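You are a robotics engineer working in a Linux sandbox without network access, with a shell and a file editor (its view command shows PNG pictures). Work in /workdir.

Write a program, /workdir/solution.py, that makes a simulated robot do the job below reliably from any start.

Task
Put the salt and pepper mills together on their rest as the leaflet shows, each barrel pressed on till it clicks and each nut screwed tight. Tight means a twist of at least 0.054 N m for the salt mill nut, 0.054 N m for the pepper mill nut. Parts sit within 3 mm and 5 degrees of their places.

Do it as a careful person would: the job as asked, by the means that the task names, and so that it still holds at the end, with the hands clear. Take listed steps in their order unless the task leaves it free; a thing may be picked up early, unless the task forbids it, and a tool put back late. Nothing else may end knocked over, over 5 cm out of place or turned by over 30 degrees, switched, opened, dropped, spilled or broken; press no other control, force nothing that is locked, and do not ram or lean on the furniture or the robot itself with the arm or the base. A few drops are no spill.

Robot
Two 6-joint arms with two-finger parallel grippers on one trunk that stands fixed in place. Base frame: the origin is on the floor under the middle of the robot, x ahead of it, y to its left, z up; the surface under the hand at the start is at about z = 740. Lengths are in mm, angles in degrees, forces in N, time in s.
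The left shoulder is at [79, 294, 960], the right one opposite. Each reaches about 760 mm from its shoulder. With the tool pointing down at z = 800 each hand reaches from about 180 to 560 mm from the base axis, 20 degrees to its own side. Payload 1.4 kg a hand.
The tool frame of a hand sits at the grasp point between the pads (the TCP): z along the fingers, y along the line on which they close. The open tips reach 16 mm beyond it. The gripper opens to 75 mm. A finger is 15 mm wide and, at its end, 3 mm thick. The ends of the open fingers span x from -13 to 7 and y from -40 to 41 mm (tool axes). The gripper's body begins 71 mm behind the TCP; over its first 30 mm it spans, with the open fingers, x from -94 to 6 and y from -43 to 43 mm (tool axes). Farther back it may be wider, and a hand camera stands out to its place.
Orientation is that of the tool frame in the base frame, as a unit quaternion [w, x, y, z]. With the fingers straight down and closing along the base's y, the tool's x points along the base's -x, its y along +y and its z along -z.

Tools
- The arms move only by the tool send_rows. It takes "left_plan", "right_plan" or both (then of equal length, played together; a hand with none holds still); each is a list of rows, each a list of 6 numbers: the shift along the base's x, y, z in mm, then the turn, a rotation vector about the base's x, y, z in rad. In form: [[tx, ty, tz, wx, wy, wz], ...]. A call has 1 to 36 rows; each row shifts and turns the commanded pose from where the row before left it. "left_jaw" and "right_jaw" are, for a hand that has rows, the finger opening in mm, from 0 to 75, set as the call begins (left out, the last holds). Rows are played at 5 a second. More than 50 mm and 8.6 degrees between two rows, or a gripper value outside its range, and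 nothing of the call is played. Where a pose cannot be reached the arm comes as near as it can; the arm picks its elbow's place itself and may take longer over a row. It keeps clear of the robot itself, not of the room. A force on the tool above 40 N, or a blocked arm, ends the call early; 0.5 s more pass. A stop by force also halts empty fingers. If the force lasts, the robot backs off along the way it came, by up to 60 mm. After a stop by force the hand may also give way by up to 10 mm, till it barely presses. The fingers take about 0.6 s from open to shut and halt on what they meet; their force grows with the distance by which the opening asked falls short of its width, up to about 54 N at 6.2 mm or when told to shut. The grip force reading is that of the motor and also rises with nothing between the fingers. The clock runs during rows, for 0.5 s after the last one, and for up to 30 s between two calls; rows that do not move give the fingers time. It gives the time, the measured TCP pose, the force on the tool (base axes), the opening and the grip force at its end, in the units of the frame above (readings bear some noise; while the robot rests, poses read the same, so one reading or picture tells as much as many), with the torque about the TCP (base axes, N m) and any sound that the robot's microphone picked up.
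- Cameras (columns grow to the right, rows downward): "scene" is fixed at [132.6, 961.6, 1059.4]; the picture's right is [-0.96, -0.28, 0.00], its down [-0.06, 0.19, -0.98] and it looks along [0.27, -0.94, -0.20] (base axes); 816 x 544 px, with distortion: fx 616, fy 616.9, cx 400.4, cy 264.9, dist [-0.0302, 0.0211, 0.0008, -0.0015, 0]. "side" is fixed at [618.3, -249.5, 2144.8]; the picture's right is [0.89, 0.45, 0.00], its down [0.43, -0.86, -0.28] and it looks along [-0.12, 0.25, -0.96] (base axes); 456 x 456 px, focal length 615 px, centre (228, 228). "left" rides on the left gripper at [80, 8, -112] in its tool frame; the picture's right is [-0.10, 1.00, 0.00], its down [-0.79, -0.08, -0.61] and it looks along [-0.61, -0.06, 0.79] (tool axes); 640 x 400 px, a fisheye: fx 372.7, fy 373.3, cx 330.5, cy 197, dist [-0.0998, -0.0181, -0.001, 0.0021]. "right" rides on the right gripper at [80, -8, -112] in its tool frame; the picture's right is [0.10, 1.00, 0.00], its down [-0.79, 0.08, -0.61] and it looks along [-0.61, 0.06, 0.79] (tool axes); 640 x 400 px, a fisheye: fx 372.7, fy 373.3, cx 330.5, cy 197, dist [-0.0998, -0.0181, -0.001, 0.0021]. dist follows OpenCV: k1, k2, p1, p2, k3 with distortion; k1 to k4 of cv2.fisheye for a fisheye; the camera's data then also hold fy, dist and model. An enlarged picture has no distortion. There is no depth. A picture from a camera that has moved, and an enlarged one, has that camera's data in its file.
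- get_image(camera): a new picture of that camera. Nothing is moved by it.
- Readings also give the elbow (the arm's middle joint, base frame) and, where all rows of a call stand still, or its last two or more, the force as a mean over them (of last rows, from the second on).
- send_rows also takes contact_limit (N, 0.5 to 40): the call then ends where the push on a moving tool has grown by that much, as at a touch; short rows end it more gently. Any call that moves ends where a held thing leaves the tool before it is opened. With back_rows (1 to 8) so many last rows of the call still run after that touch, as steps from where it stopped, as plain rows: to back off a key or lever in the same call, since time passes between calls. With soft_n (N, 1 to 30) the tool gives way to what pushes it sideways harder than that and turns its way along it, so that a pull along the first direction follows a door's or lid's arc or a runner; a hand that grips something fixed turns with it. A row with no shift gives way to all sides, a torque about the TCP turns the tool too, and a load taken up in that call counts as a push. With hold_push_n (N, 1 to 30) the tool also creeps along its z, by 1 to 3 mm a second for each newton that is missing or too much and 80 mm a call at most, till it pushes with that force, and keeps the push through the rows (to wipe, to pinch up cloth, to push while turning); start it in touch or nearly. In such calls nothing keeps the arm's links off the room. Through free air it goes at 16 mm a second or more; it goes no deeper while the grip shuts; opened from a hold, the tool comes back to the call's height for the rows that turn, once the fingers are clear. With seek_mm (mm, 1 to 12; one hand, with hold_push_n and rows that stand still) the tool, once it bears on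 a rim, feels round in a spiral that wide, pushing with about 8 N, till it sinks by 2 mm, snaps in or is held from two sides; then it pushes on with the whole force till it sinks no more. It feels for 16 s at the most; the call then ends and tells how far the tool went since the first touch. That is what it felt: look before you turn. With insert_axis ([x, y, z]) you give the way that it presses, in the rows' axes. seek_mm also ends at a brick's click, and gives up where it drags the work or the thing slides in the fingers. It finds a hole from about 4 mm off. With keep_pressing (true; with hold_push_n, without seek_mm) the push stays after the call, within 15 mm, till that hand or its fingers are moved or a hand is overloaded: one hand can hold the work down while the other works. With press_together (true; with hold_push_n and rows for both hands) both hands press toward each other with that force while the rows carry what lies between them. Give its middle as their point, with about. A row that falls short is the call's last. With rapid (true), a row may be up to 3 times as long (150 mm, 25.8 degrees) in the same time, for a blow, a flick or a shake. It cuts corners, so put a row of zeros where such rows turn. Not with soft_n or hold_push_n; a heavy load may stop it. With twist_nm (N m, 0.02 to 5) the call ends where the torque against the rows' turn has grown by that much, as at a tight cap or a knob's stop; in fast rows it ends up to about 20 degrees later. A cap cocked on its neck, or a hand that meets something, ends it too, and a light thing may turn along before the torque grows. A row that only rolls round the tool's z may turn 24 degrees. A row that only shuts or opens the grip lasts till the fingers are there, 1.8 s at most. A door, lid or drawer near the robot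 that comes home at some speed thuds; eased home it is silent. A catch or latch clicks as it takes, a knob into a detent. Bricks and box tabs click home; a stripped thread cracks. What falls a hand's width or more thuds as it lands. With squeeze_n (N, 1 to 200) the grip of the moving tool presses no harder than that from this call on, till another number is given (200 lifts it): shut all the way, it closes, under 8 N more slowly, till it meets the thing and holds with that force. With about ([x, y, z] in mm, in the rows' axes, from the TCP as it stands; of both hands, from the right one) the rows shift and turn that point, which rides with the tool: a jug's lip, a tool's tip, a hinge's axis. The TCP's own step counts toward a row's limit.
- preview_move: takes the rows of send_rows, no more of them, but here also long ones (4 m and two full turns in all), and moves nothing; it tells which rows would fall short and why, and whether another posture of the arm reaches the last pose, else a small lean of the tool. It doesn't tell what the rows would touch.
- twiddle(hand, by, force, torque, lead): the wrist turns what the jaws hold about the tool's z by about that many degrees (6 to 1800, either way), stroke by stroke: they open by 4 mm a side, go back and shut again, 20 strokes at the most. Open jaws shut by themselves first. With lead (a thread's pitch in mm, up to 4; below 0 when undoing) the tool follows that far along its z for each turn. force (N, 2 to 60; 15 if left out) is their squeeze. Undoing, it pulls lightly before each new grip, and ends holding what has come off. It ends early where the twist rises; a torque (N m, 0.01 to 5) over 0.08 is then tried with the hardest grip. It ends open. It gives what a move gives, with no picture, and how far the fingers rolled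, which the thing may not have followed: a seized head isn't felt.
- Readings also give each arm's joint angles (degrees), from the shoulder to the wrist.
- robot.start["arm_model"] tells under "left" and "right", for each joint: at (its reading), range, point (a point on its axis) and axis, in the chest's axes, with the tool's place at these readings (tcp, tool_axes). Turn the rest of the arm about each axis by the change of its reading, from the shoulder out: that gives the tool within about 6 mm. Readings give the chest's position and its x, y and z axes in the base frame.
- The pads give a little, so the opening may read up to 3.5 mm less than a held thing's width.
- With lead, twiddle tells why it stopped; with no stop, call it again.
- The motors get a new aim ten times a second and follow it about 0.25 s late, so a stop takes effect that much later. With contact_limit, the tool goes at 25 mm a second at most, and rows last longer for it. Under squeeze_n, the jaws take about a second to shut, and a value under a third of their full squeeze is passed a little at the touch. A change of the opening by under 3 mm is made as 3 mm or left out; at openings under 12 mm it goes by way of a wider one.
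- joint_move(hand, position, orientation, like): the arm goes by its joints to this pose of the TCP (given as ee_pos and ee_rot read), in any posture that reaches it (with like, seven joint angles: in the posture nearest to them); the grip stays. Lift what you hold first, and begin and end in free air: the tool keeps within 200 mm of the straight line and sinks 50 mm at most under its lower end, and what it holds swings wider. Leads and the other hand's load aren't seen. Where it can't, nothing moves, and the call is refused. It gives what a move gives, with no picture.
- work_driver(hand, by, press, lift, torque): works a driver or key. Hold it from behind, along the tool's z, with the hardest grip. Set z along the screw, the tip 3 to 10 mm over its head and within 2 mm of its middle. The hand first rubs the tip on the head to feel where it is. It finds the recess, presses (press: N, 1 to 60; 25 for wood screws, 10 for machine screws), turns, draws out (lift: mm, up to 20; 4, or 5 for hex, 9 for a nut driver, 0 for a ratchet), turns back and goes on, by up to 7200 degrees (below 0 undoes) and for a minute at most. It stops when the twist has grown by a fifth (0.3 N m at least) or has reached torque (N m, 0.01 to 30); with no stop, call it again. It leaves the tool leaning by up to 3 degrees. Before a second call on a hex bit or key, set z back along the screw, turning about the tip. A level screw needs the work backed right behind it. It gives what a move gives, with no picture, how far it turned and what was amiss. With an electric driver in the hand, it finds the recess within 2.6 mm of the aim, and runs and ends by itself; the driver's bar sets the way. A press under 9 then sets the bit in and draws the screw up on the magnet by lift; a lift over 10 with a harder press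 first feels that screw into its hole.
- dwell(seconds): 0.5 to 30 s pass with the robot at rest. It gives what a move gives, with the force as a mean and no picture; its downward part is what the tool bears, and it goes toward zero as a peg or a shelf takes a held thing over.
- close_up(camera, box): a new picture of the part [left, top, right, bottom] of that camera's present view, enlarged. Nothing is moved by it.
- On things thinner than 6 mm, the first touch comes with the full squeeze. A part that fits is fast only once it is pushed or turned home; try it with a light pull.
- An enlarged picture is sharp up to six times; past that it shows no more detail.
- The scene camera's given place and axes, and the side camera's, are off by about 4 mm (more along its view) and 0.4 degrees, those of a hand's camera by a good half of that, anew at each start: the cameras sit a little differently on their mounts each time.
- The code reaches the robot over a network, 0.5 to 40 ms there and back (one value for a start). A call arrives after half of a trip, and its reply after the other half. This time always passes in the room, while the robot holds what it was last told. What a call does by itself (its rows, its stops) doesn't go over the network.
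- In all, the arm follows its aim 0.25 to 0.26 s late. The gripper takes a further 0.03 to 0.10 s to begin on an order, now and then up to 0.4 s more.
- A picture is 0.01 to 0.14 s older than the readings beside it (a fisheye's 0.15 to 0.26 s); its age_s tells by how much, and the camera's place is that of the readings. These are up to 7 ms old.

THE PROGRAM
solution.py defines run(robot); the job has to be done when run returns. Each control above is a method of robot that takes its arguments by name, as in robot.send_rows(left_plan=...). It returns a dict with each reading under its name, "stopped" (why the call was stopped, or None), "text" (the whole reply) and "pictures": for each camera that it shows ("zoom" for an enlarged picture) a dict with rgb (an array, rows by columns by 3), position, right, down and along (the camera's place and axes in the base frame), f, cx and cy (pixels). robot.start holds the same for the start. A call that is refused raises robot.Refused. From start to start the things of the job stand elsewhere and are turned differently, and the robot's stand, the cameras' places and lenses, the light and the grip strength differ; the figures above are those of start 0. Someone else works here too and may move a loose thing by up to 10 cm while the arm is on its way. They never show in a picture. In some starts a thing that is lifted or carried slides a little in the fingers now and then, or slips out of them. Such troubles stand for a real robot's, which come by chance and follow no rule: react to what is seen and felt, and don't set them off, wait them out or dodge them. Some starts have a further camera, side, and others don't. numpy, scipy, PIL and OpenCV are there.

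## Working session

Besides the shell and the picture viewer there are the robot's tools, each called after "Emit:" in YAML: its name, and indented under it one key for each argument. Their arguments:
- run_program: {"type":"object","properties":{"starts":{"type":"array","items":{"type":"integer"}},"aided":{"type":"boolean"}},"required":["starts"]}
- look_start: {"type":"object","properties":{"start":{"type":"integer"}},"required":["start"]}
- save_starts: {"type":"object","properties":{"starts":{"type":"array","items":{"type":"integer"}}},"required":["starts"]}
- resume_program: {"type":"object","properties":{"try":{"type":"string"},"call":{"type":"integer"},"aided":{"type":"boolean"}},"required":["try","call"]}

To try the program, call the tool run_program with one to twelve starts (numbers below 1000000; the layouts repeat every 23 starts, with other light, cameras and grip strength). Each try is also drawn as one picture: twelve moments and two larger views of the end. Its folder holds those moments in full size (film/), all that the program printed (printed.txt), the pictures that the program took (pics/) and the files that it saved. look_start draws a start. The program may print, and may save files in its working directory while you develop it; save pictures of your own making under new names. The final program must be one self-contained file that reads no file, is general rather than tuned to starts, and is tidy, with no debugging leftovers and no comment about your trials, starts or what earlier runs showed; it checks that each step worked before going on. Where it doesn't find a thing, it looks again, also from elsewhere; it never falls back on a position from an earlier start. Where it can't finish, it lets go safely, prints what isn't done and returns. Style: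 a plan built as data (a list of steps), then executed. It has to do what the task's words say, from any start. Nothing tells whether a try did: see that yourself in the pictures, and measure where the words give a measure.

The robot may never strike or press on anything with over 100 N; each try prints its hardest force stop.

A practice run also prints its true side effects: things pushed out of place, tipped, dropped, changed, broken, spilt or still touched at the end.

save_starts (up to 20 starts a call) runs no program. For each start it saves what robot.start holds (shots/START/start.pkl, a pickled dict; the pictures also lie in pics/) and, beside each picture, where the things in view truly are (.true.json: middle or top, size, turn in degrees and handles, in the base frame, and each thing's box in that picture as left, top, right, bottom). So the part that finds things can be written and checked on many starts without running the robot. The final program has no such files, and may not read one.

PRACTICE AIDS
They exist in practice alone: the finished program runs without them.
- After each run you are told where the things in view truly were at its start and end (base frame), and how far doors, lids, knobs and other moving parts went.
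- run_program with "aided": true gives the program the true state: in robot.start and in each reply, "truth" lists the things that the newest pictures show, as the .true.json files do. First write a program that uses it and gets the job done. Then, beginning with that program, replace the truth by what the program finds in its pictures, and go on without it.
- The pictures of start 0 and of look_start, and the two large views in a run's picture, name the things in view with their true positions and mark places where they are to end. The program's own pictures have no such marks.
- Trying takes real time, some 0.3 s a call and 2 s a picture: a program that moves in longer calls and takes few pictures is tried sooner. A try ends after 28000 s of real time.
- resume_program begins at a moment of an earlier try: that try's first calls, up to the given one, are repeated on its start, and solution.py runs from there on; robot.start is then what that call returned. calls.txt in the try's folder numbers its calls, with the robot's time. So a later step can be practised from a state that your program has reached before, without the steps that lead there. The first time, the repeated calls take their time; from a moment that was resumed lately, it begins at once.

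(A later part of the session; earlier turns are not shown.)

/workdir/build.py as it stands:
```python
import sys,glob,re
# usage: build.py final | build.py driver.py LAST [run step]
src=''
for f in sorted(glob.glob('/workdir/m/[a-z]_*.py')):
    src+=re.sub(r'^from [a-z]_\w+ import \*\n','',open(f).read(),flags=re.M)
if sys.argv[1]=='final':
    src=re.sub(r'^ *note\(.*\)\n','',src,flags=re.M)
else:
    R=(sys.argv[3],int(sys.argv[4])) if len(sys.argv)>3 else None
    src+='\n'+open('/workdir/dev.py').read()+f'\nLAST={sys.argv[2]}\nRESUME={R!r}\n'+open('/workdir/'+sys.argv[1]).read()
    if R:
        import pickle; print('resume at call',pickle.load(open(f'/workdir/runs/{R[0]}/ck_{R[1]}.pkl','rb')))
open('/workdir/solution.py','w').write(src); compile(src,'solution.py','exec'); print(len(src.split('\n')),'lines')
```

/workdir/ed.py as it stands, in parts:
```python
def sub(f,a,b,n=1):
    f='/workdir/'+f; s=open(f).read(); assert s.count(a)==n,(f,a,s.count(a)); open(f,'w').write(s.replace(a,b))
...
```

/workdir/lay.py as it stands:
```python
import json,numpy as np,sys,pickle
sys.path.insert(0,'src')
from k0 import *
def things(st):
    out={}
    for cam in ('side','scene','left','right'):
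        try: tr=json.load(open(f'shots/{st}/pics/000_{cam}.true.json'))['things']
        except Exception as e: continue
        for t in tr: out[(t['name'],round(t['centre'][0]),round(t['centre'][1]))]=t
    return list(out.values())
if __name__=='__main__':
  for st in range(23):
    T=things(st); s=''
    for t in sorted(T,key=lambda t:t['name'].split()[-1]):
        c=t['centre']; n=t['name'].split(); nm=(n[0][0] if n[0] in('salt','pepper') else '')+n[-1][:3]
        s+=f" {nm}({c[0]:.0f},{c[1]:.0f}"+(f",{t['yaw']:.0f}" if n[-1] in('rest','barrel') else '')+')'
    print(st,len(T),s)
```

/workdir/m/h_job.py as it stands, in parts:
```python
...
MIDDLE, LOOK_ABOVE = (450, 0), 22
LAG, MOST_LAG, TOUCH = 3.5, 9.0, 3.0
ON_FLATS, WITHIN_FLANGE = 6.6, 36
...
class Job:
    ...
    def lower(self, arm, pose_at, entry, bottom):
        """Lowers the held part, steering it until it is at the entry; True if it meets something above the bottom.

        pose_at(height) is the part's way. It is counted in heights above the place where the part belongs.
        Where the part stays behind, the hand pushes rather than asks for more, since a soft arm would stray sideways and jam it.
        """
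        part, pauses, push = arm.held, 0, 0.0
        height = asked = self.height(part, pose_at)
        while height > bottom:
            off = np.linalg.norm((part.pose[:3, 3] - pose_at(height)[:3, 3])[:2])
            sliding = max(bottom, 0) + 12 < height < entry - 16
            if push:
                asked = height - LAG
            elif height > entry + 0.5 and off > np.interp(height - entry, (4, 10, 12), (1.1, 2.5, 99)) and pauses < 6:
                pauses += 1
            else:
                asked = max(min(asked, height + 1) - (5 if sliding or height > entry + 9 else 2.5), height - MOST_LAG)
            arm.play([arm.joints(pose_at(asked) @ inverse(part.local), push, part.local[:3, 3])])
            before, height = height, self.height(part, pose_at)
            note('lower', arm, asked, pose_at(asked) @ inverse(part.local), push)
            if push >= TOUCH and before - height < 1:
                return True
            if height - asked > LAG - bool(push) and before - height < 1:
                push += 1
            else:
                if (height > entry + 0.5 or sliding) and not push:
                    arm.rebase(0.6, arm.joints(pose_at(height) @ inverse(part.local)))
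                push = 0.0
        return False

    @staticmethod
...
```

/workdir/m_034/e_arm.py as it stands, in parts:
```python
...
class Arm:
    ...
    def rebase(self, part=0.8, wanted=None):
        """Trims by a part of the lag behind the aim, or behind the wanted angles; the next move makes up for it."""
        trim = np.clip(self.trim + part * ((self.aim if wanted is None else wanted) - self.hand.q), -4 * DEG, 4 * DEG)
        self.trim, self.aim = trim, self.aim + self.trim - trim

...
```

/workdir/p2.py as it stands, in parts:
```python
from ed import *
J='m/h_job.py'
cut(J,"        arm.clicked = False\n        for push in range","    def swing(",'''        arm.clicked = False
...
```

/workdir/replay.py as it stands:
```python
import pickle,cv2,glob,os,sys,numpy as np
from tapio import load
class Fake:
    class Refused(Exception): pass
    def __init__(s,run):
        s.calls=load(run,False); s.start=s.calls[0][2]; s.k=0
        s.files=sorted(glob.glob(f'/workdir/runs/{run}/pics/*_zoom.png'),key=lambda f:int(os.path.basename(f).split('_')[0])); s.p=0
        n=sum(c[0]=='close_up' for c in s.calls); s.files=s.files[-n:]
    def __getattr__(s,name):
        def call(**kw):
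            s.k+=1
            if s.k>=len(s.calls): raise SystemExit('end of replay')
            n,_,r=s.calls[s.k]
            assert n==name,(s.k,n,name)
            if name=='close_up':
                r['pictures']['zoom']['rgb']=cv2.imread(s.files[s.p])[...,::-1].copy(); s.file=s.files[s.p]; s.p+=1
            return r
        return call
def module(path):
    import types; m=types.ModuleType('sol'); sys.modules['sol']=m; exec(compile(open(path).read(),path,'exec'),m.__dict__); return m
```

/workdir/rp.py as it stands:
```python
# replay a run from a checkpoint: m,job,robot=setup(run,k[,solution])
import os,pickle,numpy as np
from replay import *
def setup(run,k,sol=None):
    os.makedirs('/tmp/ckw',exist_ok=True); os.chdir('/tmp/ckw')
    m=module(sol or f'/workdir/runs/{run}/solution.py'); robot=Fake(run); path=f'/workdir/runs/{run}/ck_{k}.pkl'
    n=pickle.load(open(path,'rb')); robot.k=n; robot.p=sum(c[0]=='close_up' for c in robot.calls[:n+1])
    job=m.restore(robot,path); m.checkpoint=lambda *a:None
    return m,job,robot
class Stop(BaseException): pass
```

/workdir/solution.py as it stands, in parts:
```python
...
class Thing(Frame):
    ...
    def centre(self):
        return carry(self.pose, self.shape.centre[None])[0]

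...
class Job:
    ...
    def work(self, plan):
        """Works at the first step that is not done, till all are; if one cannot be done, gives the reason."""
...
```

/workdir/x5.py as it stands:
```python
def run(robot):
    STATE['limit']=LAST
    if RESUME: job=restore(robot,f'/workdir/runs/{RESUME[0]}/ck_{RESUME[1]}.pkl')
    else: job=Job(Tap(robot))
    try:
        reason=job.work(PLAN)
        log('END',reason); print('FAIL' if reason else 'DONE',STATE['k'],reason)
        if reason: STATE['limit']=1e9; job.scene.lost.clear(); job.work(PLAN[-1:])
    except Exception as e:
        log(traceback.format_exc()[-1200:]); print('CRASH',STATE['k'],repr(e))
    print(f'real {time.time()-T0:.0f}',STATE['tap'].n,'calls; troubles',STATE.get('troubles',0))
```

```bash
cd /workdir; python3 - <<'EOF'
from ed import *
sub('m/h_job.py', '''        Where the part stays behind, the hand pushes rather than asks for more, since a soft arm would stray sideways and jam it.
        """
        part, pauses, push = arm.held, 0, 0.0
        height = asked = self.height(part, pose_at)
        while height > bottom:
            off''', '''        Where the part stays behind, the hand pushes rather than asks for more, since a soft arm would stray sideways and jam it.
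        Where it rises again once the push is off, the arm's trim is wrong.
        """
        part, pauses, push = arm.held, 0, 0.0
        height = asked = self.height(part, pose_at)
        for _ in range(MOST_STEPS):
            if height <= bottom:
                break
            off''')
sub('m/h_job.py', '''            if height - asked > LAG - bool(push) and before - height < 1:
                push += 1
''', '''            if height > before + 1 and not push:
                arm.rebase(0.6)
            elif height - asked > LAG - bool(push) and before - height < 1:
                push += 1
''')
sub('m/h_job.py', '''                push = 0.0
        return False
''', '''                push = 0.0
        return height > bottom
''')
sub('m/h_job.py', "LAG, MOST_LAG, TOUCH = 3.5, 9.0, 3.0", "LAG, MOST_LAG, TOUCH, MOST_STEPS = 3.5, 9.0, 3.0, 150")
EOF
sed -n '/def lower/,/def height/p' m/h_job.py; cat mock.py | head -80
```

```text
    def lower(self, arm, pose_at, entry, bottom):
        """Lowers the held part, steering it until it is at the entry; True if it meets something above the bottom.

        pose_at(height) is the part's way. It is counted in heights above the place where the part belongs.
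        Where the part stays behind, the hand pushes rather than asks for more, since a soft arm would stray sideways and jam it.
        Where it rises again once the push is off, the arm's trim is wrong.
        """
        part, pauses, push = arm.held, 0, 0.0
        height = asked = self.height(part, pose_at)
        for _ in range(MOST_STEPS):
            if height <= bottom:
                break
            off = np.linalg.norm((part.pose[:3, 3] - pose_at(height)[:3, 3])[:2])
            sliding = max(bottom, 0) + 12 < height < entry - 16
            if push:
                asked = height - LAG
            elif height > entry + 0.5 and off > np.interp(height - entry, (4, 10, 12), (1.1, 2.5, 99)) and pauses < 6:
                pauses += 1
            else:
                asked = max(min(asked, height + 1) - (5 if sliding or height > entry + 9 else 2.5), height - MOST_LAG)
            arm.play([arm.joints(pose_at(asked) @ inverse(part.local), push, part.local[:3, 3])])
            before, height = height, self.height(part, pose_at)
            note('lower', arm, asked, pose_at(asked) @ inverse(part.local), push)
            if push >= TOUCH and before - height < 1:
                return True
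            if height > before + 1 and not push:
                arm.rebase(0.6)
            elif height - asked > LAG - bool(push) and before - height < 1:
                push += 1
            else:
                if (height > entry + 0.5 or sliding) and not push:
                    arm.rebase(0.6, arm.joints(pose_at(height) @ inverse(part.local)))
                push = 0.0
        return height > bottom

    @staticmethod
    def height(part, pose_at):
# kinematic dry run of the plan on the true layouts: no pictures, no contacts
import sys,os,pickle,time,numpy as np
from replay import module
from lay import things
m=module(os.environ.get('SOL','/workdir/solution.py'))
from scipy.spatial.transform import Rotation
class Mock:
    class Refused(Exception): pass
    def __init__(s,st):
        s.start=pickle.load(open(f'/workdir/shots/{st}/start.pkl','rb')); s.r=dict(s.start,stopped=None,text='heard: snap',pictures={}); s.rows=0; s.calls=0
        s.T={side:m.forward(side,m.joint_readings(side,s.start)) for side in m.SIDES}; s.width=20
    def send_rows(s,**kw):
        s.calls+=1
        for side in m.SIDES:
            if f'{side}_plan' not in kw: continue
            k=3 if kw.get('rapid') else 1
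            for row in kw[f'{side}_plan']:
                s.rows+=1
                if np.linalg.norm(row[:3])>50*k or np.linalg.norm(row[3:])>.15*k: raise s.Refused(str(row))
                s.T[side]=m.pose(s.T[side][:3,3]+row[:3],Rotation.from_rotvec(row[3:]).as_matrix()@s.T[side][:3,:3])
            T=s.T[side]; q,room=m.joints_for(side,T)
            s.r=dict(s.r); s.r[f'{side}_joint angles']=np.insert(np.degrees(q),2,0); s.r[f'{side}_ee_pos']=T[:3,3]; s.r[f'{side}_ee_rot']=np.roll(Rotation.from_matrix(T[:3,:3]).as_quat(),1)
            if f'{side}_jaw' in kw: s.r[f'{side}_opening']=kw[f'{side}_jaw'] or (51 if getattr(s,'wide',0)==side and kw['squeeze_n']==32 else s.width)
            if f'{side}_jaw' in kw: s.r[f'{side}_moment']=[0,0,0.2*(kw[f'{side}_jaw']==0)]
        return s.r
def setup(st,quiet=True):
    robot=Mock(st); job=m.Job(robot); sc=job.scene; T=things(st); rng=np.random.default_rng(st)
    sc.look=lambda arm,*t,**k:[m.THERE]*len(t)
    for t in T:
        kind=t['name'].split()[-1]
        if kind not in m.SHAPES: continue
        c=t['centre']; P=m.shift(c[0],c[1],740)@m.spin(2,np.radians(t['yaw']))@m.SHAPES[kind].restings[kind=='barrel']
        if kind=='shaft': P=m.shift(c[0],c[1],753)
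        x=sc.add(kind,None,P,m.lying(m.SHAPES[kind],P,1,1),m.lying(m.SHAPES[kind],P,8,6)); x.tones=[(float('salt' in t['name']),1)]
    a,b=[x.pose[:3,3] for x in sc.of_kind('shaft')]
    h=sc.add('holder',None,m.shift(*((a+b)/2-[0,0,13]))@m.spin(2,np.arctan2(*(a-b)[1::-1])),m.spread(1,1,1,1,1,1),m.spread(1,1,1,1,1,1))
    for x in sc.of_kind('shaft'): x.hang_on(h)
    for kind in m.PARTS:
        while len(sc.of_kind(kind))<2:
            p=np.r_[rng.uniform(300,650),rng.uniform(-350,350),740]
            if np.linalg.norm(m.skins(sc.things)[:,:2]-p[:2],axis=1).min()>50:
                x=sc.add(kind,None,m.shift(*p)@m.SHAPES[kind].restings[kind=='barrel'],m.spread(1,1,1,1,1,1),m.spread(1,1,1,1,1,1)); x.tones=[(0.5,1)]
    sc.busy[:]=0; job.planner.take_stock(); sc.surveying=False
    g=m.Job.grip
    def grip(arm,part,T): robot.width=m.PARTS[part.kind].width-1; return g(job,arm,part,T)
    job.grip=grip; job.leave=lambda arm,mill,h:m.Job.leave(job,arm,mill,4.5 if arm.held.kind=='nut' else h)
    return robot,job
if __name__=='__main__':
    for st in map(int,sys.argv[1].split(',')):
        robot,job=setup(st); out=[]; t0=time.time()
        def note(tag,*a):
            if tag=='plan': out.append(f'{a[0].kind[:3]}:{a[1].side[0]}{m.PITCHES[tuple(a[2])]/m.DEG:.0f}/{a[4]:.0f}')
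            if tag=='place' and not a[1]: out.append('STOP')
            if tag=='stroke': c=a[0]; out.append(f'[hold {c[0].side[0]}{np.degrees(np.arccos(-c[1][2,2])):.0f} turn {np.degrees(np.arccos(-c[3][2,2])):.0f} {c[4]/m.DEG:.0f} m{a[1]:.0f}]')
            if tag=='watch':
                idle,cost,T,point,arm=a; s1=point-(T@idle.camera.local)[:3,3]; s2=point-arm.camera.pose[:3,3]; out.append(f'w{cost:.0f},{np.degrees(np.arccos(m.unit(s1)@m.unit(s2))):.0f}')
            if tag=='step' and 'press' in a[1].words: robot.width=50
            if tag=='step' and ('screw' in a[1].words or 'tighten' in a[1].words): robot.width=19
            if tag=='stroke' and a[0][4]<1.1 and not m.STATE.get('x'): robot.wide=a[0][0].side
            if tag=='turned':
                for mill in job.mills.values():
                    if 'nut' in mill.parts and not mill.snug: mill.parts['nut'].local[2,3]-=1
            if tag=='seated': robot.wide=None
            if tag=='TROUBLE':
                out.append(f'<<{a[0]}>>')
                if len(sys.argv)>2: import traceback; traceback.print_exc()
        m.note=note; m.experiment=lambda *a:None
        r=job.work(m.PLAN[3:])
        if r: out.append('FAIL '+r)
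        print(st,f'{time.time()-t0:.0f}s {robot.calls}c',' '.join(out),flush=True)
```

```bash
cd /workdir; cat m/g_planner.py
```

```text
from f_scene import *


# ---------------------------------------------------------------- choosing grasps, places and paths

# Grasps by the lean of the hand and its bearing. The last leans hold the part with the very tips, to reach farther.
USUAL_LEANS, FAR_LEANS = np.r_[-150:151:6, 45:64:6], np.r_[45:61:1.5]
PITCHES, BEARINGS = np.meshgrid(np.r_[USUAL_LEANS, FAR_LEANS] * DEG, np.arange(36) * 10 * DEG, indexing='ij')
SHALLOW = np.repeat([0, 3.5], [len(USUAL_LEANS), len(FAR_LEANS)])[:, None]
GRASPS = tool_turn(BEARINGS, PITCHES) @ shift(*-GRIP_POINT) @ shift(z=-SHALLOW)
TURNS = spin(2, BEARINGS[0])
BODY_HULLS = [PALM_HULL, Hull(box_corners((-75, -30, -190), (-13, 30, -101))), Hull(box_corners((-20, -14, -136), (72, 14, -114)))]
CAMERA_CORNERS = box_corners((-13, -13, -23), (13, 13, 2))
LINK_BALLS = ((2, (0, 0, 0), 45), (2, (-60, 0, 60), 34), (2, (-60, 0, 130), 32), (2, (-60, 0, 190), 30),
              (3, (0, 0, 0), 38), (3, (-55, 0, 74), 40), (3, (0, 0, 74), 38))
SHELF_FRONT, SHELF_TOP, UPPER_ARM_RADIUS, GUARD = 174, 900, 54, 20
DETOUR = 7.0
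WISHED_STOPS = ((330, 0), (450, 0), (560, 0), (330, 200), (330, -200), (470, 230), (470, -230))
BEARINGS_LYING = (-90, -45, 0, 45, 90)
BARREL_GRIP, SIDE_GRIP, BACK_OFF = 79, 12, 55

# A place for a part: its pose, the motions that the hand also makes there, the things that the fingers
# may come close to, and what the rest of the way costs for each of the TURNS of the part.
Place = namedtuple('Place', 'pose motions beside onward')


def grasps(kind):
    """The poses of a hand that holds the part, in the part's axes."""
    return shift(z=np.where(np.abs(PITCHES) < 91 * DEG, *PARTS[kind].grips)) @ GRASPS


def origin_of(part):
    return Place(part.keyed_pose, [shift(z=HOVER)], [part.parent] if part.parent else [], None)


def short_of(value, wanted, scale):
    return (np.maximum(wanted - value, 0) / scale) ** 2


def cheapest(turned_costs, place):
    return (turned_costs + place.onward[:, None, None, None]).min(0)


def skins(things):
    return np.concatenate([np.empty((0, 3))] + [carry(thing.pose, thing.shape.skin) for thing in things])


def link_balls(arm, q):
    frames = links(arm.side, q)
    return [(carry(arm.hand.stand() @ frames[k], np.array([centre], float)), radius) for k, centre, radius in LINK_BALLS]


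def hand_corners(arm, opening):
    """The corners of the fingers, and those of the rest of the hand."""
    finger = np.concatenate([hull.corners for hull in FINGER_HULLS]) + [0, opening / 2, 0]
    body = [hull.corners for hull in BODY_HULLS] + [carry(arm.camera.local, CAMERA_CORNERS)]
    return np.r_[finger, finger * [1, -1, 1]], np.concatenate(body)


def wires(hulls, step):
    """Points on the lines between the corners of each hull, one for each cell of this size."""
    lines = [polyline(ends, step / 3).points for corners in hulls for ends in itertools.combinations(corners, 2)]
    points = np.concatenate([*hulls, *lines])
    return points[np.unique(np.round(points / step), axis=0, return_index=True)[1]]


FINGER_WIRES = wires([hull.corners * [1, sign, 1] + [0, 30 * sign, 0] for hull in FINGER_HULLS for sign in (1, -1)], 14)
BODY_WIRES = wires([hull.corners + 10 * np.sign(hull.corners - hull.corners.mean(0)) for hull in BODY_HULLS], 20)
BALL = unit(np.delete(grid(*[[-1, 0, 1]] * 3), 13, axis=0))


def gaps(arm, T, q, opening, points, off_fingers=True):
    """For each pose, the least distance from the arm to the points; off_fingers marks those that count for the fingers."""
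    local = carry(inverse(T), points)
    near = ((local - [-10, 0, -85]) ** 2).sum(-1) < 150 ** 2
    X = local[near]
    beside = np.c_[X[:, 0], np.abs(X[:, 1]) - opening / 2, X[:, 2]]
    to_fingers = np.min([hull.distance(beside) for hull in FINGER_HULLS], axis=0) + 99 * ~np.broadcast_to(off_fingers, near.shape)[near]
    to_body = [hull.distance(X) for hull in BODY_HULLS + [Hull(carry(arm.camera.local, CAMERA_CORNERS))]]
    gap = np.full(near.shape, 50.0)
    gap[near] = np.min([to_fingers] + to_body, axis=0)
    gap, high = gap.min(1, initial=50), points[points[:, 2] > TABLE + 45]
    for centres, radius in link_balls(arm, q):
        gap = np.minimum(gap, cdist(centres[:, 0], high).min(1, initial=999) - radius)
    return gap


def guarded_gaps(arm, q, other_arm):
    """For each set of joint angles, how far the links are from where the robot begins to keep them off the other arm.

    That limit is known only roughly, so it rules out nothing.
    """
    return np.min([cdist(centres[:, 0], other_arm).min(1) - radius - GUARD for centres, radius in link_balls(arm, q)], axis=0).clip(4)


def own_gaps(arm, q, corners):
    """For each set of joint angles, the least distance from the hand's corners to the trunk's shelf and to the upper arm."""
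    frames = links(arm.side, q)
    x, _, z = np.moveaxis(carry(frames[-1], corners), -1, 0)
    from_shoulder = carry(inverse(frames[1]) @ frames[-1], corners)
    to_arm = np.linalg.norm(from_shoulder - np.clip(from_shoulder, 0, UPPER_ARM * UP), axis=-1) - UPPER_ARM_RADIUS
    return np.minimum(np.maximum(x - SHELF_FRONT, z - SHELF_TOP), to_arm).min(1)


class Planner:
    def __init__(self, scene, arms):
        self.scene, self.arms = scene, arms
        self.floor, self.span = 920.0, (-450.0, 450.0)
        self.strangers = np.empty((0, 3))
        self.latest, self.shunned, self.ignored = [], [], []

    def shun_latest(self):
        """Makes postures like that of the latest route's end dearer, since they led to trouble."""
        self.shunned += self.latest

    def take_stock(self):
        """Opens the space over the table once all parts are found, and notes what else stands there."""
        known, busy = skins(self.scene.things), self.scene.busy
        busy[cdist(TABLE_CELLS[:, :2], known[:, :2]).min(1) < 28] = 0
        cells = TABLE_CELLS[np.isfinite(busy) & (busy > BARE) & (TABLE_CELLS[:, :2] % 20 == 0).all(1)]
        self.strangers = np.concatenate([cells + height * UP for height in (20, 60)])
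        self.floor, self.span = TABLE, (min(-450, known[:, 1].min() - 70), max(450, known[:, 1].max() + 70))

    def obstacles(self, arm, now=False):
        """The things, and points on the other arm: where it is now, or else where it will be."""
        other, points = arm.other, []
        for T in [other.hand.pose] if now else other.stations:
            points += [carry(T, np.r_[FINGER_WIRES, BODY_WIRES, carry(other.camera.local, CAMERA_CORNERS)])]
            points += [centre + radius * BALL for centre, radius in link_balls(other, other.hand.readings_for(T)[0])]
        return [thing for thing in self.scene.things if thing not in [arm.held, *self.ignored]], np.concatenate(points)

    def clearance(self, arm, T, q, opening, beside=(), absent=(), now=False):
        """For each pose, the least distance to any thing, the table, the robot or the limits of the free space."""
        things, other_arm = self.obstacles(arm, now)
        far = np.r_[skins(thing for thing in things if thing not in [*beside, *absent]), other_arm]
        points = np.r_[far, skins(thing for thing in things if thing in beside and thing not in absent)]
        gap = gaps(arm, T, q, opening, points, np.arange(len(points)) < len(far))
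        fingers, body = hand_corners(arm, opening)
        _, y, z = np.moveaxis(np.concatenate([carry(T, fingers) + 7 * UP, carry(T, body)], 1), -1, 0)
        limits = np.min([z - self.floor, y - self.span[0], self.span[1] - y], axis=(0, 2))
        return np.min([gap, limits, own_gaps(arm, q, np.r_[fingers, body]), guarded_gaps(arm, q, other_arm)], axis=0)

    def room(self, arm, T, opening, absent=()):
        return self.clearance(arm, T[None], arm.hand.readings_for(T[None])[0], opening, absent=absent)[0]

    def roomiest(self, arm, T, width, absent=()):
        """The opening that keeps the fingers farthest both from a part of this width and from all else."""
        openings = np.minimum(width + np.array([14, 22, 30]), 75)
        return min(openings, key=lambda opening: np.exp((width - opening) / 8) + np.exp(-self.room(arm, T, opening, absent) / 4))

    def strain(self, arm, T, opening, beside=(), absent=(), sight=None):
        """A cost for each pose of the hand, infinite where it cannot go; sight is a point that it should see."""
        q, room = arm.hand.readings_for(T)
        cost = np.full(len(T), np.inf)
        able = np.flatnonzero((room > 2 * DEG) & (carry(T, np.concatenate(hand_corners(arm, opening)))[..., 2].min(1) > self.floor - 5))
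        if not len(able):
            return cost
        gap = self.clearance(arm, T[able], q[able], opening, beside, absent)
        able, gap = able[gap > 1.5], gap[gap > 1.5]
        T, q = T[able], q[able]
        cost[able] = short_of(room[able], 12 * DEG, 5 * DEG) + short_of(gap, 16, 4.5) + (q[:, 5] / 2.2) ** 2 + (q[:, 4] - np.pi / 2) ** 2
        cost[able] += 2 * (gaps(arm, T, q, opening, self.strangers, False) < 8)
        for posture in (posture for other, posture in self.shunned if other is arm):
            cost[able] += 4 * np.exp(-((q - posture) ** 2).sum(1) / (28 * DEG) ** 2)
        if sight is not None:
            things, other_arm = self.obstacles(arm)
            points = np.r_[skins(thing for thing in things if thing not in [*beside, *absent]), other_arm]
            eyes = (T @ arm.camera.local)[:, :3, 3]
            for part in (0.2, 0.4, 0.55, 0.7, 0.82):
                cost[able] += 1.4 * (cdist(eyes + part * (sight - eyes), points).min(1, initial=99) < 15)
        return cost

    def strain_at(self, arm, part, place, T):
        """The cost of each pose of a hand that takes the part from the place or brings it there."""
        opening = min(75, PARTS[part.kind].width + 14)
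        cost = self.strain(arm, T, opening, [part, *place.beside], [part], carry(place.pose, part.shape.centre[None])[0])
        for motion in place.motions:
            able = np.isfinite(cost)
            cost[able] = np.maximum(cost[able], self.strain(arm, motion @ T[able], opening, [part, *place.beside], [part]))
        return cost + ((np.arccos(np.clip(-T[:, 2, 2], -1, 1)) - 20 * DEG) / (35 * DEG)) ** 2

    def grasp_costs(self, part, place):
        """The cost of each grasp by each arm, with the part at the place."""
        T = (place.pose @ grasps(part.kind)).reshape(-1, 4, 4)
        costs = np.full((2, len(T)), np.inf)
        sound = np.isfinite(self.grasp_faults(part)).ravel()
        costs[:, sound] = [self.strain_at(arm, part, place, T[sound]) for arm in self.arms]
        return costs.reshape(2, *PITCHES.shape)

    @staticmethod
    def grasp_faults(part):
        """The cost of each grasp as such: the part has to stay off the palm and in sight, and its lugs or corners off the pads."""
        held = inverse(grasps(part.kind)[:, 0])
        gap = np.min([hull.distance(carry(held, part.shape.skin)).min(1) for hull in BODY_HULLS], axis=0)
        bottom = held[:, :3, 3] - camera_mount('left')[:3, 3]
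        unseen = short_of(np.arctan2(-bottom[:, 0], bottom[:, 2]), 14 * DEG, 4 * DEG)
        cost = np.where(gap > 5, unseen, np.inf)[:, None] + 2 * SHALLOW + 0 * BEARINGS
        if part.kind == 'ring':
            aside = np.abs(wrap(BEARINGS, np.pi))
            cost = cost + np.where(aside < 45 * DEG, (aside / (35 * DEG)) ** 2, 2 * DETOUR)
        return cost + (part.kind == 'shaft') * (wrap(BEARINGS, np.pi / 2) / (17 * DEG)) ** 2

    def free_places(self, part, poses=None):
        """Places on the bare table where the part can be set down on its way: in these poses, or else upright or lying."""
        others = skins(thing for thing in self.scene.things if thing is not part)
        taken, shape, places = cKDTree(np.r_[others, TABLE_CELLS[self.scene.busy > BARE]][:, :2]), part.shape, []
        if poses is None:
            lying_down = part.kind in ('shaft', 'barrel') or tilt(part.pose) > 25 * DEG
            poses = [spin(2, bearing * DEG) @ T for T in shape.restings if lying_down and abs(T[2, 2]) < 0.2 for bearing in BEARINGS_LYING]
            poses += shape.restings[:part.kind != 'shaft']
        for T in poses:
            spine = carry(T, np.linspace(0, shape.height, 5)[:, None] * UP)
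            room = taken.query((TABLE_CELLS[:, None] + spine)[..., :2])[0].min(1) - shape.radius
            for wish in WISHED_STOPS if room.max() > 16 else []:
                merit = np.where(room > 16, 1.5 * np.minimum(room, 55) - np.linalg.norm(TABLE_CELLS[:, :2] - wish, axis=1), -np.inf)
                places.append(Place(shift(*TABLE_CELLS[merit.argmax()]) @ T, [shift(z=HOVER)], [], np.zeros(len(TURNS))))
        return places

    def turned_costs(self, part, place):
        """The cost of each grasp by each arm, for each of the TURNS of the part at the place."""
        costs = self.grasp_costs(part, place).astype(np.float32)
        return np.stack([np.roll(costs, -k, axis=-1) for k in range(len(TURNS))])

    def detours(self, part, goal):
        """The stops where the part may be taken anew, and for each grasp what the way on from it then costs."""
        faults, stops = self.grasp_faults(part), self.free_places(part)
        onward, tables = cheapest(self.turned_costs(part, goal), goal), [self.turned_costs(part, stop) for stop in stops]
        for _ in range(3):
            stops = [stop._replace(onward=(costs + faults + onward).min((1, 2, 3)) + DETOUR) for stop, costs in zip(stops, tables)]
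            onward = np.min([onward] + [cheapest(costs, stop) for stop, costs in zip(stops, tables)], axis=0)
        return stops, onward

    def plan(self, part, origin, goal=None):
        """The arm and the grasp, if there are any, for the next leg of the part's way to the goal, or else to any free place."""
        first = self.grasp_costs(part, origin) + self.grasp_faults(part)
        ends = [goal] if goal else self.free_places(part)
        total = first + np.min([cheapest(self.turned_costs(part, end), end) for end in ends], axis=0, initial=np.inf)
        if goal and total.min() > DETOUR + 5:
            total = first + self.detours(part, goal)[1]
        if not np.isfinite(total.min()):
            return None, None
        which, *grasp = np.unravel_index(total.argmin(), total.shape)
        note('plan', part, self.arms[which], grasp, first[which][tuple(grasp)], total.min())
        return self.arms[which], grasps(part.kind)[tuple(grasp)]

    def blockers(self, part, origin, goal, loose):
        """Those of the loose things that are in the way of the grasp that would be best without them, the worst first."""
        self.ignored = loose
        arm, grasp = self.plan(part, origin, goal)
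        self.ignored = []
        if arm is None:
            return []
        T = shift(z=np.array([0, HOVER])) @ origin.pose @ grasp
        gap = {thing: gaps(arm, T, arm.hand.readings_for(T)[0], PARTS[part.kind].width + 14, skins([thing])).min() for thing in loose}
        return sorted((thing for thing in loose if gap[thing] < 5), key=gap.get)

    def best_turn(self, arm, place):
        """The least cost of going on by way of the place with the part as it sits in the hand, and its pose there."""
        part = arm.held
        poses = place.pose @ TURNS @ spin(2, -part.key)
        costs, able = place.onward.astype(float), np.isfinite(place.onward)
        if able.any():
            costs[able] += self.strain_at(arm, part, place, poses[able] @ inverse(part.local))
        return costs.min(), place, poses[costs.argmin()]

    def choose_place(self, arm, goal):
        """Where the held part goes next, to the goal or to a stop, and its pose there, if it can go anywhere as it is held."""
        options = [self.best_turn(arm, goal)]
        if options[0][0] > DETOUR + 5:
            options += [self.best_turn(arm, stop) for stop in self.detours(arm.held, goal)[0]]
        cost, place, T = min(options, key=lambda option: option[0])
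        note('place', cost, place is goal, T[:3, 3])
        return (place, T) if np.isfinite(cost) else (None, None)

    def presser(self, barrel, upright, beside):
        """The arm and the grasp, by the barrel's top, that give way least when they push it down.

        The pads hold it upright only along the line on which they close, so that should be the way it leans.
        """
        options = shift(z=BARREL_GRIP) @ tool_turn(*grid(BEARINGS[0], np.arange(-6, 55, 6) * DEG).T)
        unheld = np.cross((upright @ options)[:, :3, 1], barrel.pose[:3, 2])[:, 2]
        best = (np.inf, None, None)
        for arm in self.arms:
            places = (upright, barrel.pose, shift(z=HOVER) @ barrel.pose)
            costs = np.max([self.strain(arm, T @ options, 75, beside, sight=barrel.centre) for T in places], axis=0)
            for k in np.flatnonzero(np.isfinite(costs)):
                give = (rises(arm.side, arm.hand.readings_for(upright @ options[k])[0], GRIP_POINT) ** 2 / STIFFNESS).sum()
                best = min(best, (costs[k] + 3 * give + (unheld[k] / (2 * DEG)) ** 2, arm, options[k]), key=lambda option: option[0])
        if best[1] is None:
            raise Trouble('no hand reaches the top of the barrel')
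        return best[1:]

    def stroke(self, arm, nut, beside, longest):
        """The merit, the first pose and the angle of the longest easy stroke in which the arm turns the nut clockwise."""
        place = Place(shift(*nut.pose[:3, 3]), [shift(z=25)], beside, None)
        usable = np.isfinite(self.grasp_faults(nut)[:, 0]) & (np.abs(PITCHES[:, 0] - 15 * DEG) < 40 * DEG) & (SHALLOW[:, 0] == 0)
        T = place.pose @ grasps('nut')[usable]
        costs = self.strain_at(arm, nut, place, T.reshape(-1, 4, 4)).reshape(T.shape[:2]) + self.grasp_faults(nut)[usable]
        steps = np.arange(round(longest / (10 * DEG)) + 1)
        merits = (steps[:, None, None] - 2 * np.maximum.accumulate([np.roll(costs, k, axis=-1) for k in steps]))[3:]
        count, *grasp = np.unravel_index(merits.argmax(), merits.shape)
        return merits.max(), T[tuple(grasp)], (count + 3) * 10 * DEG

    def side_grips(self, arm, head, beside):
        """The easiest poses, with their costs, in which the arm holds the head from the side."""
        yaws, pitches = np.meshgrid(BEARINGS[0, ::2], np.arange(60, 103, 6) * DEG, indexing='ij')
        T = shift(*head.pose[:3, 3] + SIDE_GRIP * UP) @ tool_turn(yaws, pitches) @ shift(*-GRIP_POINT)
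        costs = np.maximum(*(self.strain(arm, T.reshape(-1, 4, 4) @ shift(z=-back), 75, beside) for back in (0, BACK_OFF)))
        costs = costs.reshape(yaws.shape) + ((pitches - 92 * DEG) / (18 * DEG)) ** 2
        return [(costs[k].min(), T[k, costs[k].argmin()]) for k in np.argsort(costs.min(1))[:6]]

    def side_views(self, arm, nut, _):
        """Poses, with their costs, from which the arm sees the nut from the side."""
        bearing = np.arctan2(*(nut.centre - shoulder(arm.side))[1::-1])
        return [self.vantage(arm, nut.pose[:3, 3], 310, bearing + aside * DEG, 50 * DEG) for aside in (-35, 0, 35)]

    def two_hands(self, stations, part, nut, beside, longest):
        """The arm that helps, with its pose, and the arm that turns the nut, with its first pose and its stroke.

        stations gives the poses in which an arm can help at the part.
        """
        options = []
        for helper, turner in (self.arms, self.arms[::-1]):
            for cost, station in stations(helper, part, beside):
                if np.isfinite(cost):
                    with helper.stationed([station]):
                        merit, T, angle = self.stroke(turner, nut, beside, longest)
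                    options.append((merit - 2 * cost, helper, station, turner, T, angle))
        merit, *choice = max(options, key=lambda option: option[0], default=[-np.inf])
        if not np.isfinite(merit):
            raise Hopeless('the hands cannot work at the nut together')
        note('stroke', choice, merit)
        return choice

    def vantage(self, arm, point, distance, yaw, pitch, across=None):
        """The cost and the pose of a hand whose camera sees the point from about this distance and direction.

        With across, another camera's line of sight, it looks across that line rather than along the yaw.
        """
        options = grid(np.arange(-125, 126, 12.5) * DEG, np.arange(-18, 55, 8) * DEG, distance + np.array([0, 50, 110, 180]))
        ahead = arm.camera.local[:3, 3] + options[:, 2:] * [-np.sin(23 * DEG), 0, np.cos(23 * DEG)]
        T = shift(*point) @ tool_turn(options[:, 0], options[:, 1]) @ shift(*-ahead.T)
        cost = (((options - [yaw, pitch, distance]) / [25 * DEG if across is None else np.pi, 15 * DEG, 70]) ** 2).sum(1)
        if across is not None:
            cost += (unit(point - (T @ arm.camera.local)[:, :3, 3]) @ unit(across) / 0.35) ** 2
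        cost += self.strain(arm, T, 75, sight=point)
        able = np.isfinite(cost)
        if able.any():
            cost[able] += short_of(self.clearance(arm, T[able], arm.hand.readings_for(T[able])[0], 75), 30 if across is None else 48, 8)
        return cost.min(), T[cost.argmin()]

    @staticmethod
    def way_up(arm, T, level, back):
        """Joint angles that draw the hand back along its fingers and raise it to the level, drawing in and leaning no more than it must."""
        q, room = arm.hand.readings_for(T @ shift(z=-back))
        T, corners = (T @ shift(z=-back), [q]) if back and room > 0 else (T, [])
        inward = unit((shoulder(arm.side) - T[:3, 3]) * [1, 1, 0])
        options = grid(np.arange(-40, 241, 20.0), np.arange(0, 51, 10) * DEG)
        options = options[np.argsort(np.abs(options[:, 0]) + 150 * options[:, 1])]
        poses = shift(*(T[:3, 3] + options[:, :1] * inward).T)
        poses[:, :3, :3] = Rotation.from_rotvec(options[:, 1:] * np.cross(UP, inward)).as_matrix() @ T[:3, :3]
        for rise in np.linspace(0, level - T[2, 3], max(0, int((level - T[2, 3]) / 45) + 2))[1:] if level > T[2, 3] else []:
            q, room = arm.hand.readings_for(shift(z=rise) @ poses)
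            corners.append(q[(room > 4 * DEG).argmax()])
        return corners

    def route(self, arm, goal, opening):
        """Joint angles along a path to the goal that keeps well clear of everything, and the pace that is safe at each."""
        options, self.latest = [], [(arm, arm.hand.readings_for(goal)[0])]
        things, other_arm = self.obstacles(arm, now=True)
        for level, back in [(830, 0), (890, 0), *itertools.product((0, 945, 1000, 1055), (0, 30, 100))]:
            corners = [*self.way_up(arm, arm.hand.pose, level, back), *self.way_up(arm, goal, level, back)[::-1], arm.joints(goal)]
            along, angles_at = joint_path(arm.side, np.array([arm.hand.q, *corners]))
            marks = crowded_ends(along[-1], int(along[-1] / 9) + 12)
            q = angles_at(marks)
            first, last = arm.hand.bend(q[0]), arm.hand.bend(q[-1])
            T = arm.hand.stand() @ forward(arm.side, q + first + np.outer(marks / marks[-1], last - first))
            gap = self.clearance(arm, T, q, opening, now=True)
            if arm.held:
                held, shape = T @ arm.held.local, arm.held.shape
                gap = np.minimum(gap, shape.distance(carry(inverse(held), np.r_[skins(things), other_arm])).min(1))
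                gap = np.minimum(gap, carry(held, shape.skin)[..., 2].min(1) - TABLE)
            if gap.min() > min(3, gap[0] - 2.5, gap[-1] - 2.5):
                straying = 3 + 0.03 * np.minimum(np.minimum(marks, marks[::-1]), 150)
                risk = sum(60 * zone.max() for zone in np.array_split(np.exp(-gap / straying), 5))
                crossing = (gaps(arm, T, q, opening, self.strangers) < 20).mean()
                options.append((along[-1] / 350 + risk + 8 * crossing, q[1:], np.clip(0.7 * gap, 5, 32)))
        if not options:
            raise NoPath(f'no free path is found for the {arm.side} arm')
        return min(options, key=lambda option: option[0])[1:]
```

```bash
cd /workdir; export OMP_NUM_THREADS=1; python3 build.py x5.py 9000; cp solution.py /tmp/dev_sol.py; (timeout 400 python3 mock.py 7 > /tmp/mock.txt 2>&1 &) ; cat > /tmp/t.py <<'EOF'
import traceback
from rp import *
m,job,robot=setup('034_start149',2,'/tmp/dev_sol.py')
def note(tag,*a):
    if tag=='inspect': print('inspect',a[0].kind,round(a[0].support,2),round(a[0].evidence,1),a[0].centre.round(),[(b.kind,round(b.support,2),round(b.evidence,1)) for b in a[1][:2]],[t.kind for t in job.scene.things].count('ring'))
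m.note=note
try: job.work(m.PLAN)
except AssertionError: traceback.print_exc(limit=-4)
EOF
timeout 300 python3 - < /tmp/t.py 2>&1 | tail -30; sleep 30; cat /tmp/mock.txt
```

```text
2790 lines
Traceback (most recent call last):
  File "/tmp/dev_sol.py", line 1416, in scan
    close = arm.picture(carry(hint.pose, shape.corners))
  File "/tmp/dev_sol.py", line 1103, in picture
    picture = self.robot.close_up(camera=self.side, box=box)['pictures']['zoom']
              ~~~~~~~~~~~~~~~~~~~^^^^^^^^^^^^^^^^^^^^^^^^^^^
  File "/tmp/dev_sol.py", line 2700, in call
    t=time.time(); r=getattr(s.robot,name)(**kw); s.n+=1; a=s.t.setdefault(name,[0,0]); a[0]+=1; a[1]+=round(time.time()-t,1)
                     ~~~~~~~~~~~~~~~~~~~~~^^^^^^
  File "/workdir/replay.py", line 14, in call
    assert n==name,(s.k,n,name)
           ^^^^^^^
AssertionError: (54, 'send_rows', 'close_up')
inspect collar 0.68 8.1 [450. -90. 750.] [('collar', np.float64(0.79), np.float64(10.1)), ('collar', np.float64(0.8), np.float64(10.1))] 0
inspect ring 0.73 7.0 [ 503. -201.  751.] [('ring', np.float64(0.72), np.float64(6.8)), ('ring', np.float64(0.71), np.float64(6.6))] 0
inspect nut 0.65 4.1 [285.  55. 749.] [('nut', np.float64(0.67), np.float64(4.9)), ('nut', np.float64(0.66), np.float64(4.8))] 1
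inspect holder 0.91 12.2 [ 587. -141.  749.] [('holder', np.float64(0.89), np.float64(11.9)), ('holder', np.float64(0.89), np.float64(11.9))] 1
inspect collar 0.73 8.9 [401.  -8. 750.] [('collar', np.float64(0.85), np.float64(11.0)), ('collar', np.float64(0.84), np.float64(10.8))] 1
inspect barrel 0.53 4.5 [707.   7. 766.] [('holder', np.float64(0.45), np.float64(3.8)), ('holder', np.float64(0.42), np.float64(3.1))] 1
inspect nut 0.6 4.0 [ 414. -220.  749.] [('nut', np.float64(0.54), np.float64(3.3)), ('nut', np.float64(0.53), np.float64(3.2))] 1
inspect ring 0.78 7.9 [617.  69. 751.] [('ring', np.float64(0.83), np.float64(8.6)), ('ring', np.float64(0.82), np.float64(8.5))] 1
inspect sleeve 0.67 4.9 [ 723. -223.  751.] [('sleeve', np.float64(0.9), np.float64(7.6)), ('sleeve', np.float64(0.89), np.float64(7.5))] 2
inspect barrel 0.75 10.3 [ 623. -311.  766.] [('barrel', np.float64(0.8), np.float64(11.5)), ('barrel', np.float64(0.8), np.float64(11.3))] 2
inspect foot 0.46 6.0 [ 486. -378.  754.] [('ring', np.float64(0.43), np.float64(2.2))] 2
```

```bash
cd /workdir; sleep 45; cat /tmp/mock.txt; pgrep -f mock.py; cp -r m m_035; python3 build.py final; grep -n "note(\|truth\|STATE\|open(\|pickle" solution.py; sed -n 1,210p solution.py
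```

```text
The salt mill's nut has taken a twist of 0.20 N m.
The pepper mill's nut has taken a twist of 0.20 N m.
7 65s 769c foo:r24/0 w0,85 foo:l30/0 w0,88 sha:r36/1 w1,78 sha:r42/2 w1,84 rin:l-30/12 STOP rin:r-24/4 w3,69 rin:l54/6 w2,84 sle:l42/1 w2,107 sle:r36/1 w2,85 bar:l51/2 w1,75 bar:r72/5 w1,92 col:l24/0 w2,81 col:r24/0 w2,81 hea:l24/1 w2,89 hea:r24/1 w2,82 nut:l30/2 w3,76 [hold r46 turn 30 120 m8] [hold l84 turn 36 50 m-0] nut:l42/4 w3,72 [hold l46 turn 24 120 m10] [hold l90 turn 18 30 m-1]
2661 lines
1024:    def open(self, jaw):
2151:        arm.open(self.planner.roomiest(arm, arm.hand.pose, arm.opening))
2493:        arm.open(NUT_JAW)
2560:        holder.open(75)
"""Put the salt and pepper mills together on their rest.

The hand cameras find the parts by fitting edge models to enlarged pictures. The same fits calibrate
the soft arms as they work. The job is a list of steps; each is planned, done and then checked by eye.
Lengths are in mm, forces in N and angles in rad unless a name says otherwise.
"""
import itertools
import re
from collections import Counter, namedtuple
from contextlib import contextmanager, suppress

import cv2
import numpy as np
from scipy.linalg import block_diag
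from scipy.ndimage import gaussian_filter1d
from scipy.spatial import ConvexHull, cKDTree
from scipy.spatial.distance import cdist
from scipy.spatial.transform import Rotation

DEG = np.pi / 180
TABLE = 740.0
UP = np.array([0.0, 0.0, 1.0])


class Trouble(Exception):
    """A move or a check did not come out as planned."""


class NoPath(Trouble):
    """An arm has no free way to a pose, and has not moved."""


class Slip(Trouble):
    """A move was ended because the fingers lost their hold."""


class Hopeless(Exception):
    """Trying again would not help."""


# ---------------------------------------------------------------- rigid motions

def unit(v):
    return v / (np.linalg.norm(v, axis=-1, keepdims=True) + 1e-12)


def wrap(angle, period=2 * np.pi):
    return (angle + period / 2) % period - period / 2


def spin(axis, angle):
    """Poses that turn about a coordinate axis, one for each angle."""
    angle = np.asarray(angle, float)
    i, j = (axis + 1) % 3, (axis + 2) % 3
    out = np.zeros(angle.shape + (4, 4))
    out[..., axis, axis] = out[..., 3, 3] = 1
    out[..., i, i] = out[..., j, j] = np.cos(angle)
    out[..., j, i] = np.sin(angle)
    out[..., i, j] = -np.sin(angle)
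    return out


def shift(x=0.0, y=0.0, z=0.0):
    """Poses that shift, one for each set of distances."""
    x, y, z = np.broadcast_arrays(x, y, z)
    out = np.zeros(x.shape + (4, 4)) + np.eye(4)
    out[..., 0, 3], out[..., 1, 3], out[..., 2, 3] = x, y, z
    return out


def pose(position, rotation):
    out = np.eye(4)
    out[:3, :3], out[:3, 3] = rotation, position
    return out


def inverse(T):
    out = np.array(T)
    out[..., :3, :3] = np.swapaxes(T[..., :3, :3], -1, -2)
    out[..., :3, 3] = -np.einsum('...ji,...j->...i', T[..., :3, :3], T[..., :3, 3])
    return out


def carry(T, points):
    """The points as moved by each pose."""
    return points @ np.swapaxes(T[..., :3, :3], -1, -2) + T[..., None, :3, 3]


def from_twist(x):
    return pose(x[:3], cv2.Rodrigues(np.array(x[3:], float))[0])


def to_twist(T):
    return np.r_[T[:3, 3], Rotation.from_matrix(T[:3, :3]).as_rotvec()]


def adjoint(T):
    """Takes a small twist from the frame T to the frame that T is given in."""
    out = np.zeros((6, 6))
    out[:3, :3] = out[3:, 3:] = T[:3, :3]
    out[:3, 3:] = np.cross(T[:3, 3], T[:3, :3].T).T
    return out


def between(A, B, part):
    """The pose that lies this part of the way from A to B."""
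    return A @ from_twist(to_twist(inverse(A) @ B) * part)


def swung(centre, angle):
    """The motions that turn things about the upright line through the centre, one for each angle."""
    return shift(*centre) @ spin(2, angle) @ shift(*-centre)


def tilt(T):
    return np.arccos(np.clip(T[2, 2], -1, 1))


def heading(T):
    return np.arctan2(T[1, 0], T[0, 0])


def tool_turn(yaw, pitch):
    """The tool pointing down, then leant by pitch toward the direction yaw."""
    return spin(2, yaw) @ spin(1, np.pi - pitch)


# ---------------------------------------------------------------- the arms' build

SIDES = {'left': -1, 'right': 1}
JOINT_LOW = np.array([-148, -88, 2, -88, 2, -118]) * DEG
JOINT_HIGH = np.array([173, 118, 175, 88, 178, 118]) * DEG
STIFFNESS = np.array([80, 80, 80, 11, 10, 10]) * 1000.0
UPPER_ARM, FOREARM, WRIST, HAND = 264.0, np.array([-60.0, 0, 245]), 74.0, np.array([44.0, 0, 166.5])
MASSES = (0, 1.47, 1.0, 0.47, 0.4, 0.6)


def shoulder(side):
    return np.array([60.0, -300.0 * SIDES[side], 960.0])


def links(side, q):
    """The frames of the six joints and of the tool, for each set of joint angles."""
    m = SIDES[side]
    frames = [shift(*shoulder(side)) @ spin(2, m * q[..., 0])]
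    frames.append(frames[-1] @ shift(x=20) @ spin(1, q[..., 1]))
    frames.append(frames[-1] @ shift(z=UPPER_ARM) @ spin(1, q[..., 2]))
    frames.append(frames[-1] @ shift(*FOREARM) @ spin(1, q[..., 3]))
    frames.append(frames[-1] @ shift(z=WRIST) @ spin(0, m * (q[..., 4] - np.pi / 2)))
    frames.append(frames[-1] @ spin(2, m * q[..., 5]))
    frames.append(frames[-1] @ shift(*HAND))
    return frames


def forward(side, q):
    return links(side, q)[-1]


def joint_twists(side, q):
    """One column for each joint: the twist, in base axes about the origin, that a turn of it gives."""
    m = SIDES[side]
    frames = links(side, q)
    axes = np.array([s * F[:3, k] for F, k, s in zip(frames, (2, 1, 1, 1, 0, 2), (m, 1, 1, 1, m, m))])
    return np.r_[np.cross([F[:3, 3] for F in frames[:6]], axes).T, axes.T]


def jacobian(side, q):
    """One column for each joint: the shift of the TCP and the turn of the tool, in base axes."""
    return adjoint(shift(*-forward(side, q)[:3, 3])) @ joint_twists(side, q)


def rises(side, q, point):
    """How fast each joint raises a point of the hand."""
    return (adjoint(shift(*-carry(forward(side, q), point[None])[0])) @ joint_twists(side, q))[2]


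def gravity_torques(side, q):
    at = [F[:3, 3] for F in links(side, q)]
    centres = [at[0], (at[1] + at[2]) / 2, (at[2] + at[3]) / 2, 0.3 * at[3] + 0.7 * at[4], at[4],
               carry(forward(side, q), np.array([[-38.0, 0, -100]]))[0]]
    twists = joint_twists(side, q)
    rise = twists[2] + np.cross(twists[3:].T[None], np.array(centres)[:, None])[..., 2]
    return -9.81e-3 * (np.tril(rise) * np.array(MASSES)[:, None]).sum(0)


def joints_for(side, T):
    """Joint angles for each tool pose, and the room that they leave: below 0 it is out of reach."""
    m = SIDES[side]
    wrist = T[..., :3, 3] - T[..., :3, :3] @ HAND - shoulder(side)
    swing = np.arctan2(wrist[..., 1], wrist[..., 0])
    L = spin(2, -swing) @ T
    nod = np.arctan2(L[..., 0, 2], L[..., 2, 2]) % (2 * np.pi)
    out = np.hypot(wrist[..., 0], wrist[..., 1]) - 20 - WRIST * np.sin(nod)
    high = wrist[..., 2] - WRIST * np.cos(nod)
    length = np.linalg.norm(FOREARM)
    cosine = (out ** 2 + high ** 2 - UPPER_ARM ** 2 - length ** 2) / (2 * UPPER_ARM * length)
    bend = np.arccos(np.clip(cosine, -1, 1))
    q2 = np.arctan2(out, high) - np.arctan2(length * np.sin(bend), UPPER_ARM + length * np.cos(bend))
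    q3 = bend + np.arctan2(-FOREARM[0], FOREARM[2])
    q = np.stack([m * swing, q2, q3, nod - q2 - q3, np.pi / 2 - m * np.arcsin(np.clip(L[..., 1, 2], -1, 1)),
                  m * np.arctan2(L[..., 1, 0], L[..., 1, 1])], -1)
    room = np.minimum(q - JOINT_LOW, JOINT_HIGH - q).min(-1)
    return q, np.minimum(room, np.where(cosine < 1, np.minimum(0.6 * (bend - 6 * DEG), 0.3 * bend), -1))


# ---------------------------------------------------------------- shapes of the things

Edges = namedtuple('Edges', 'points tangents')
```

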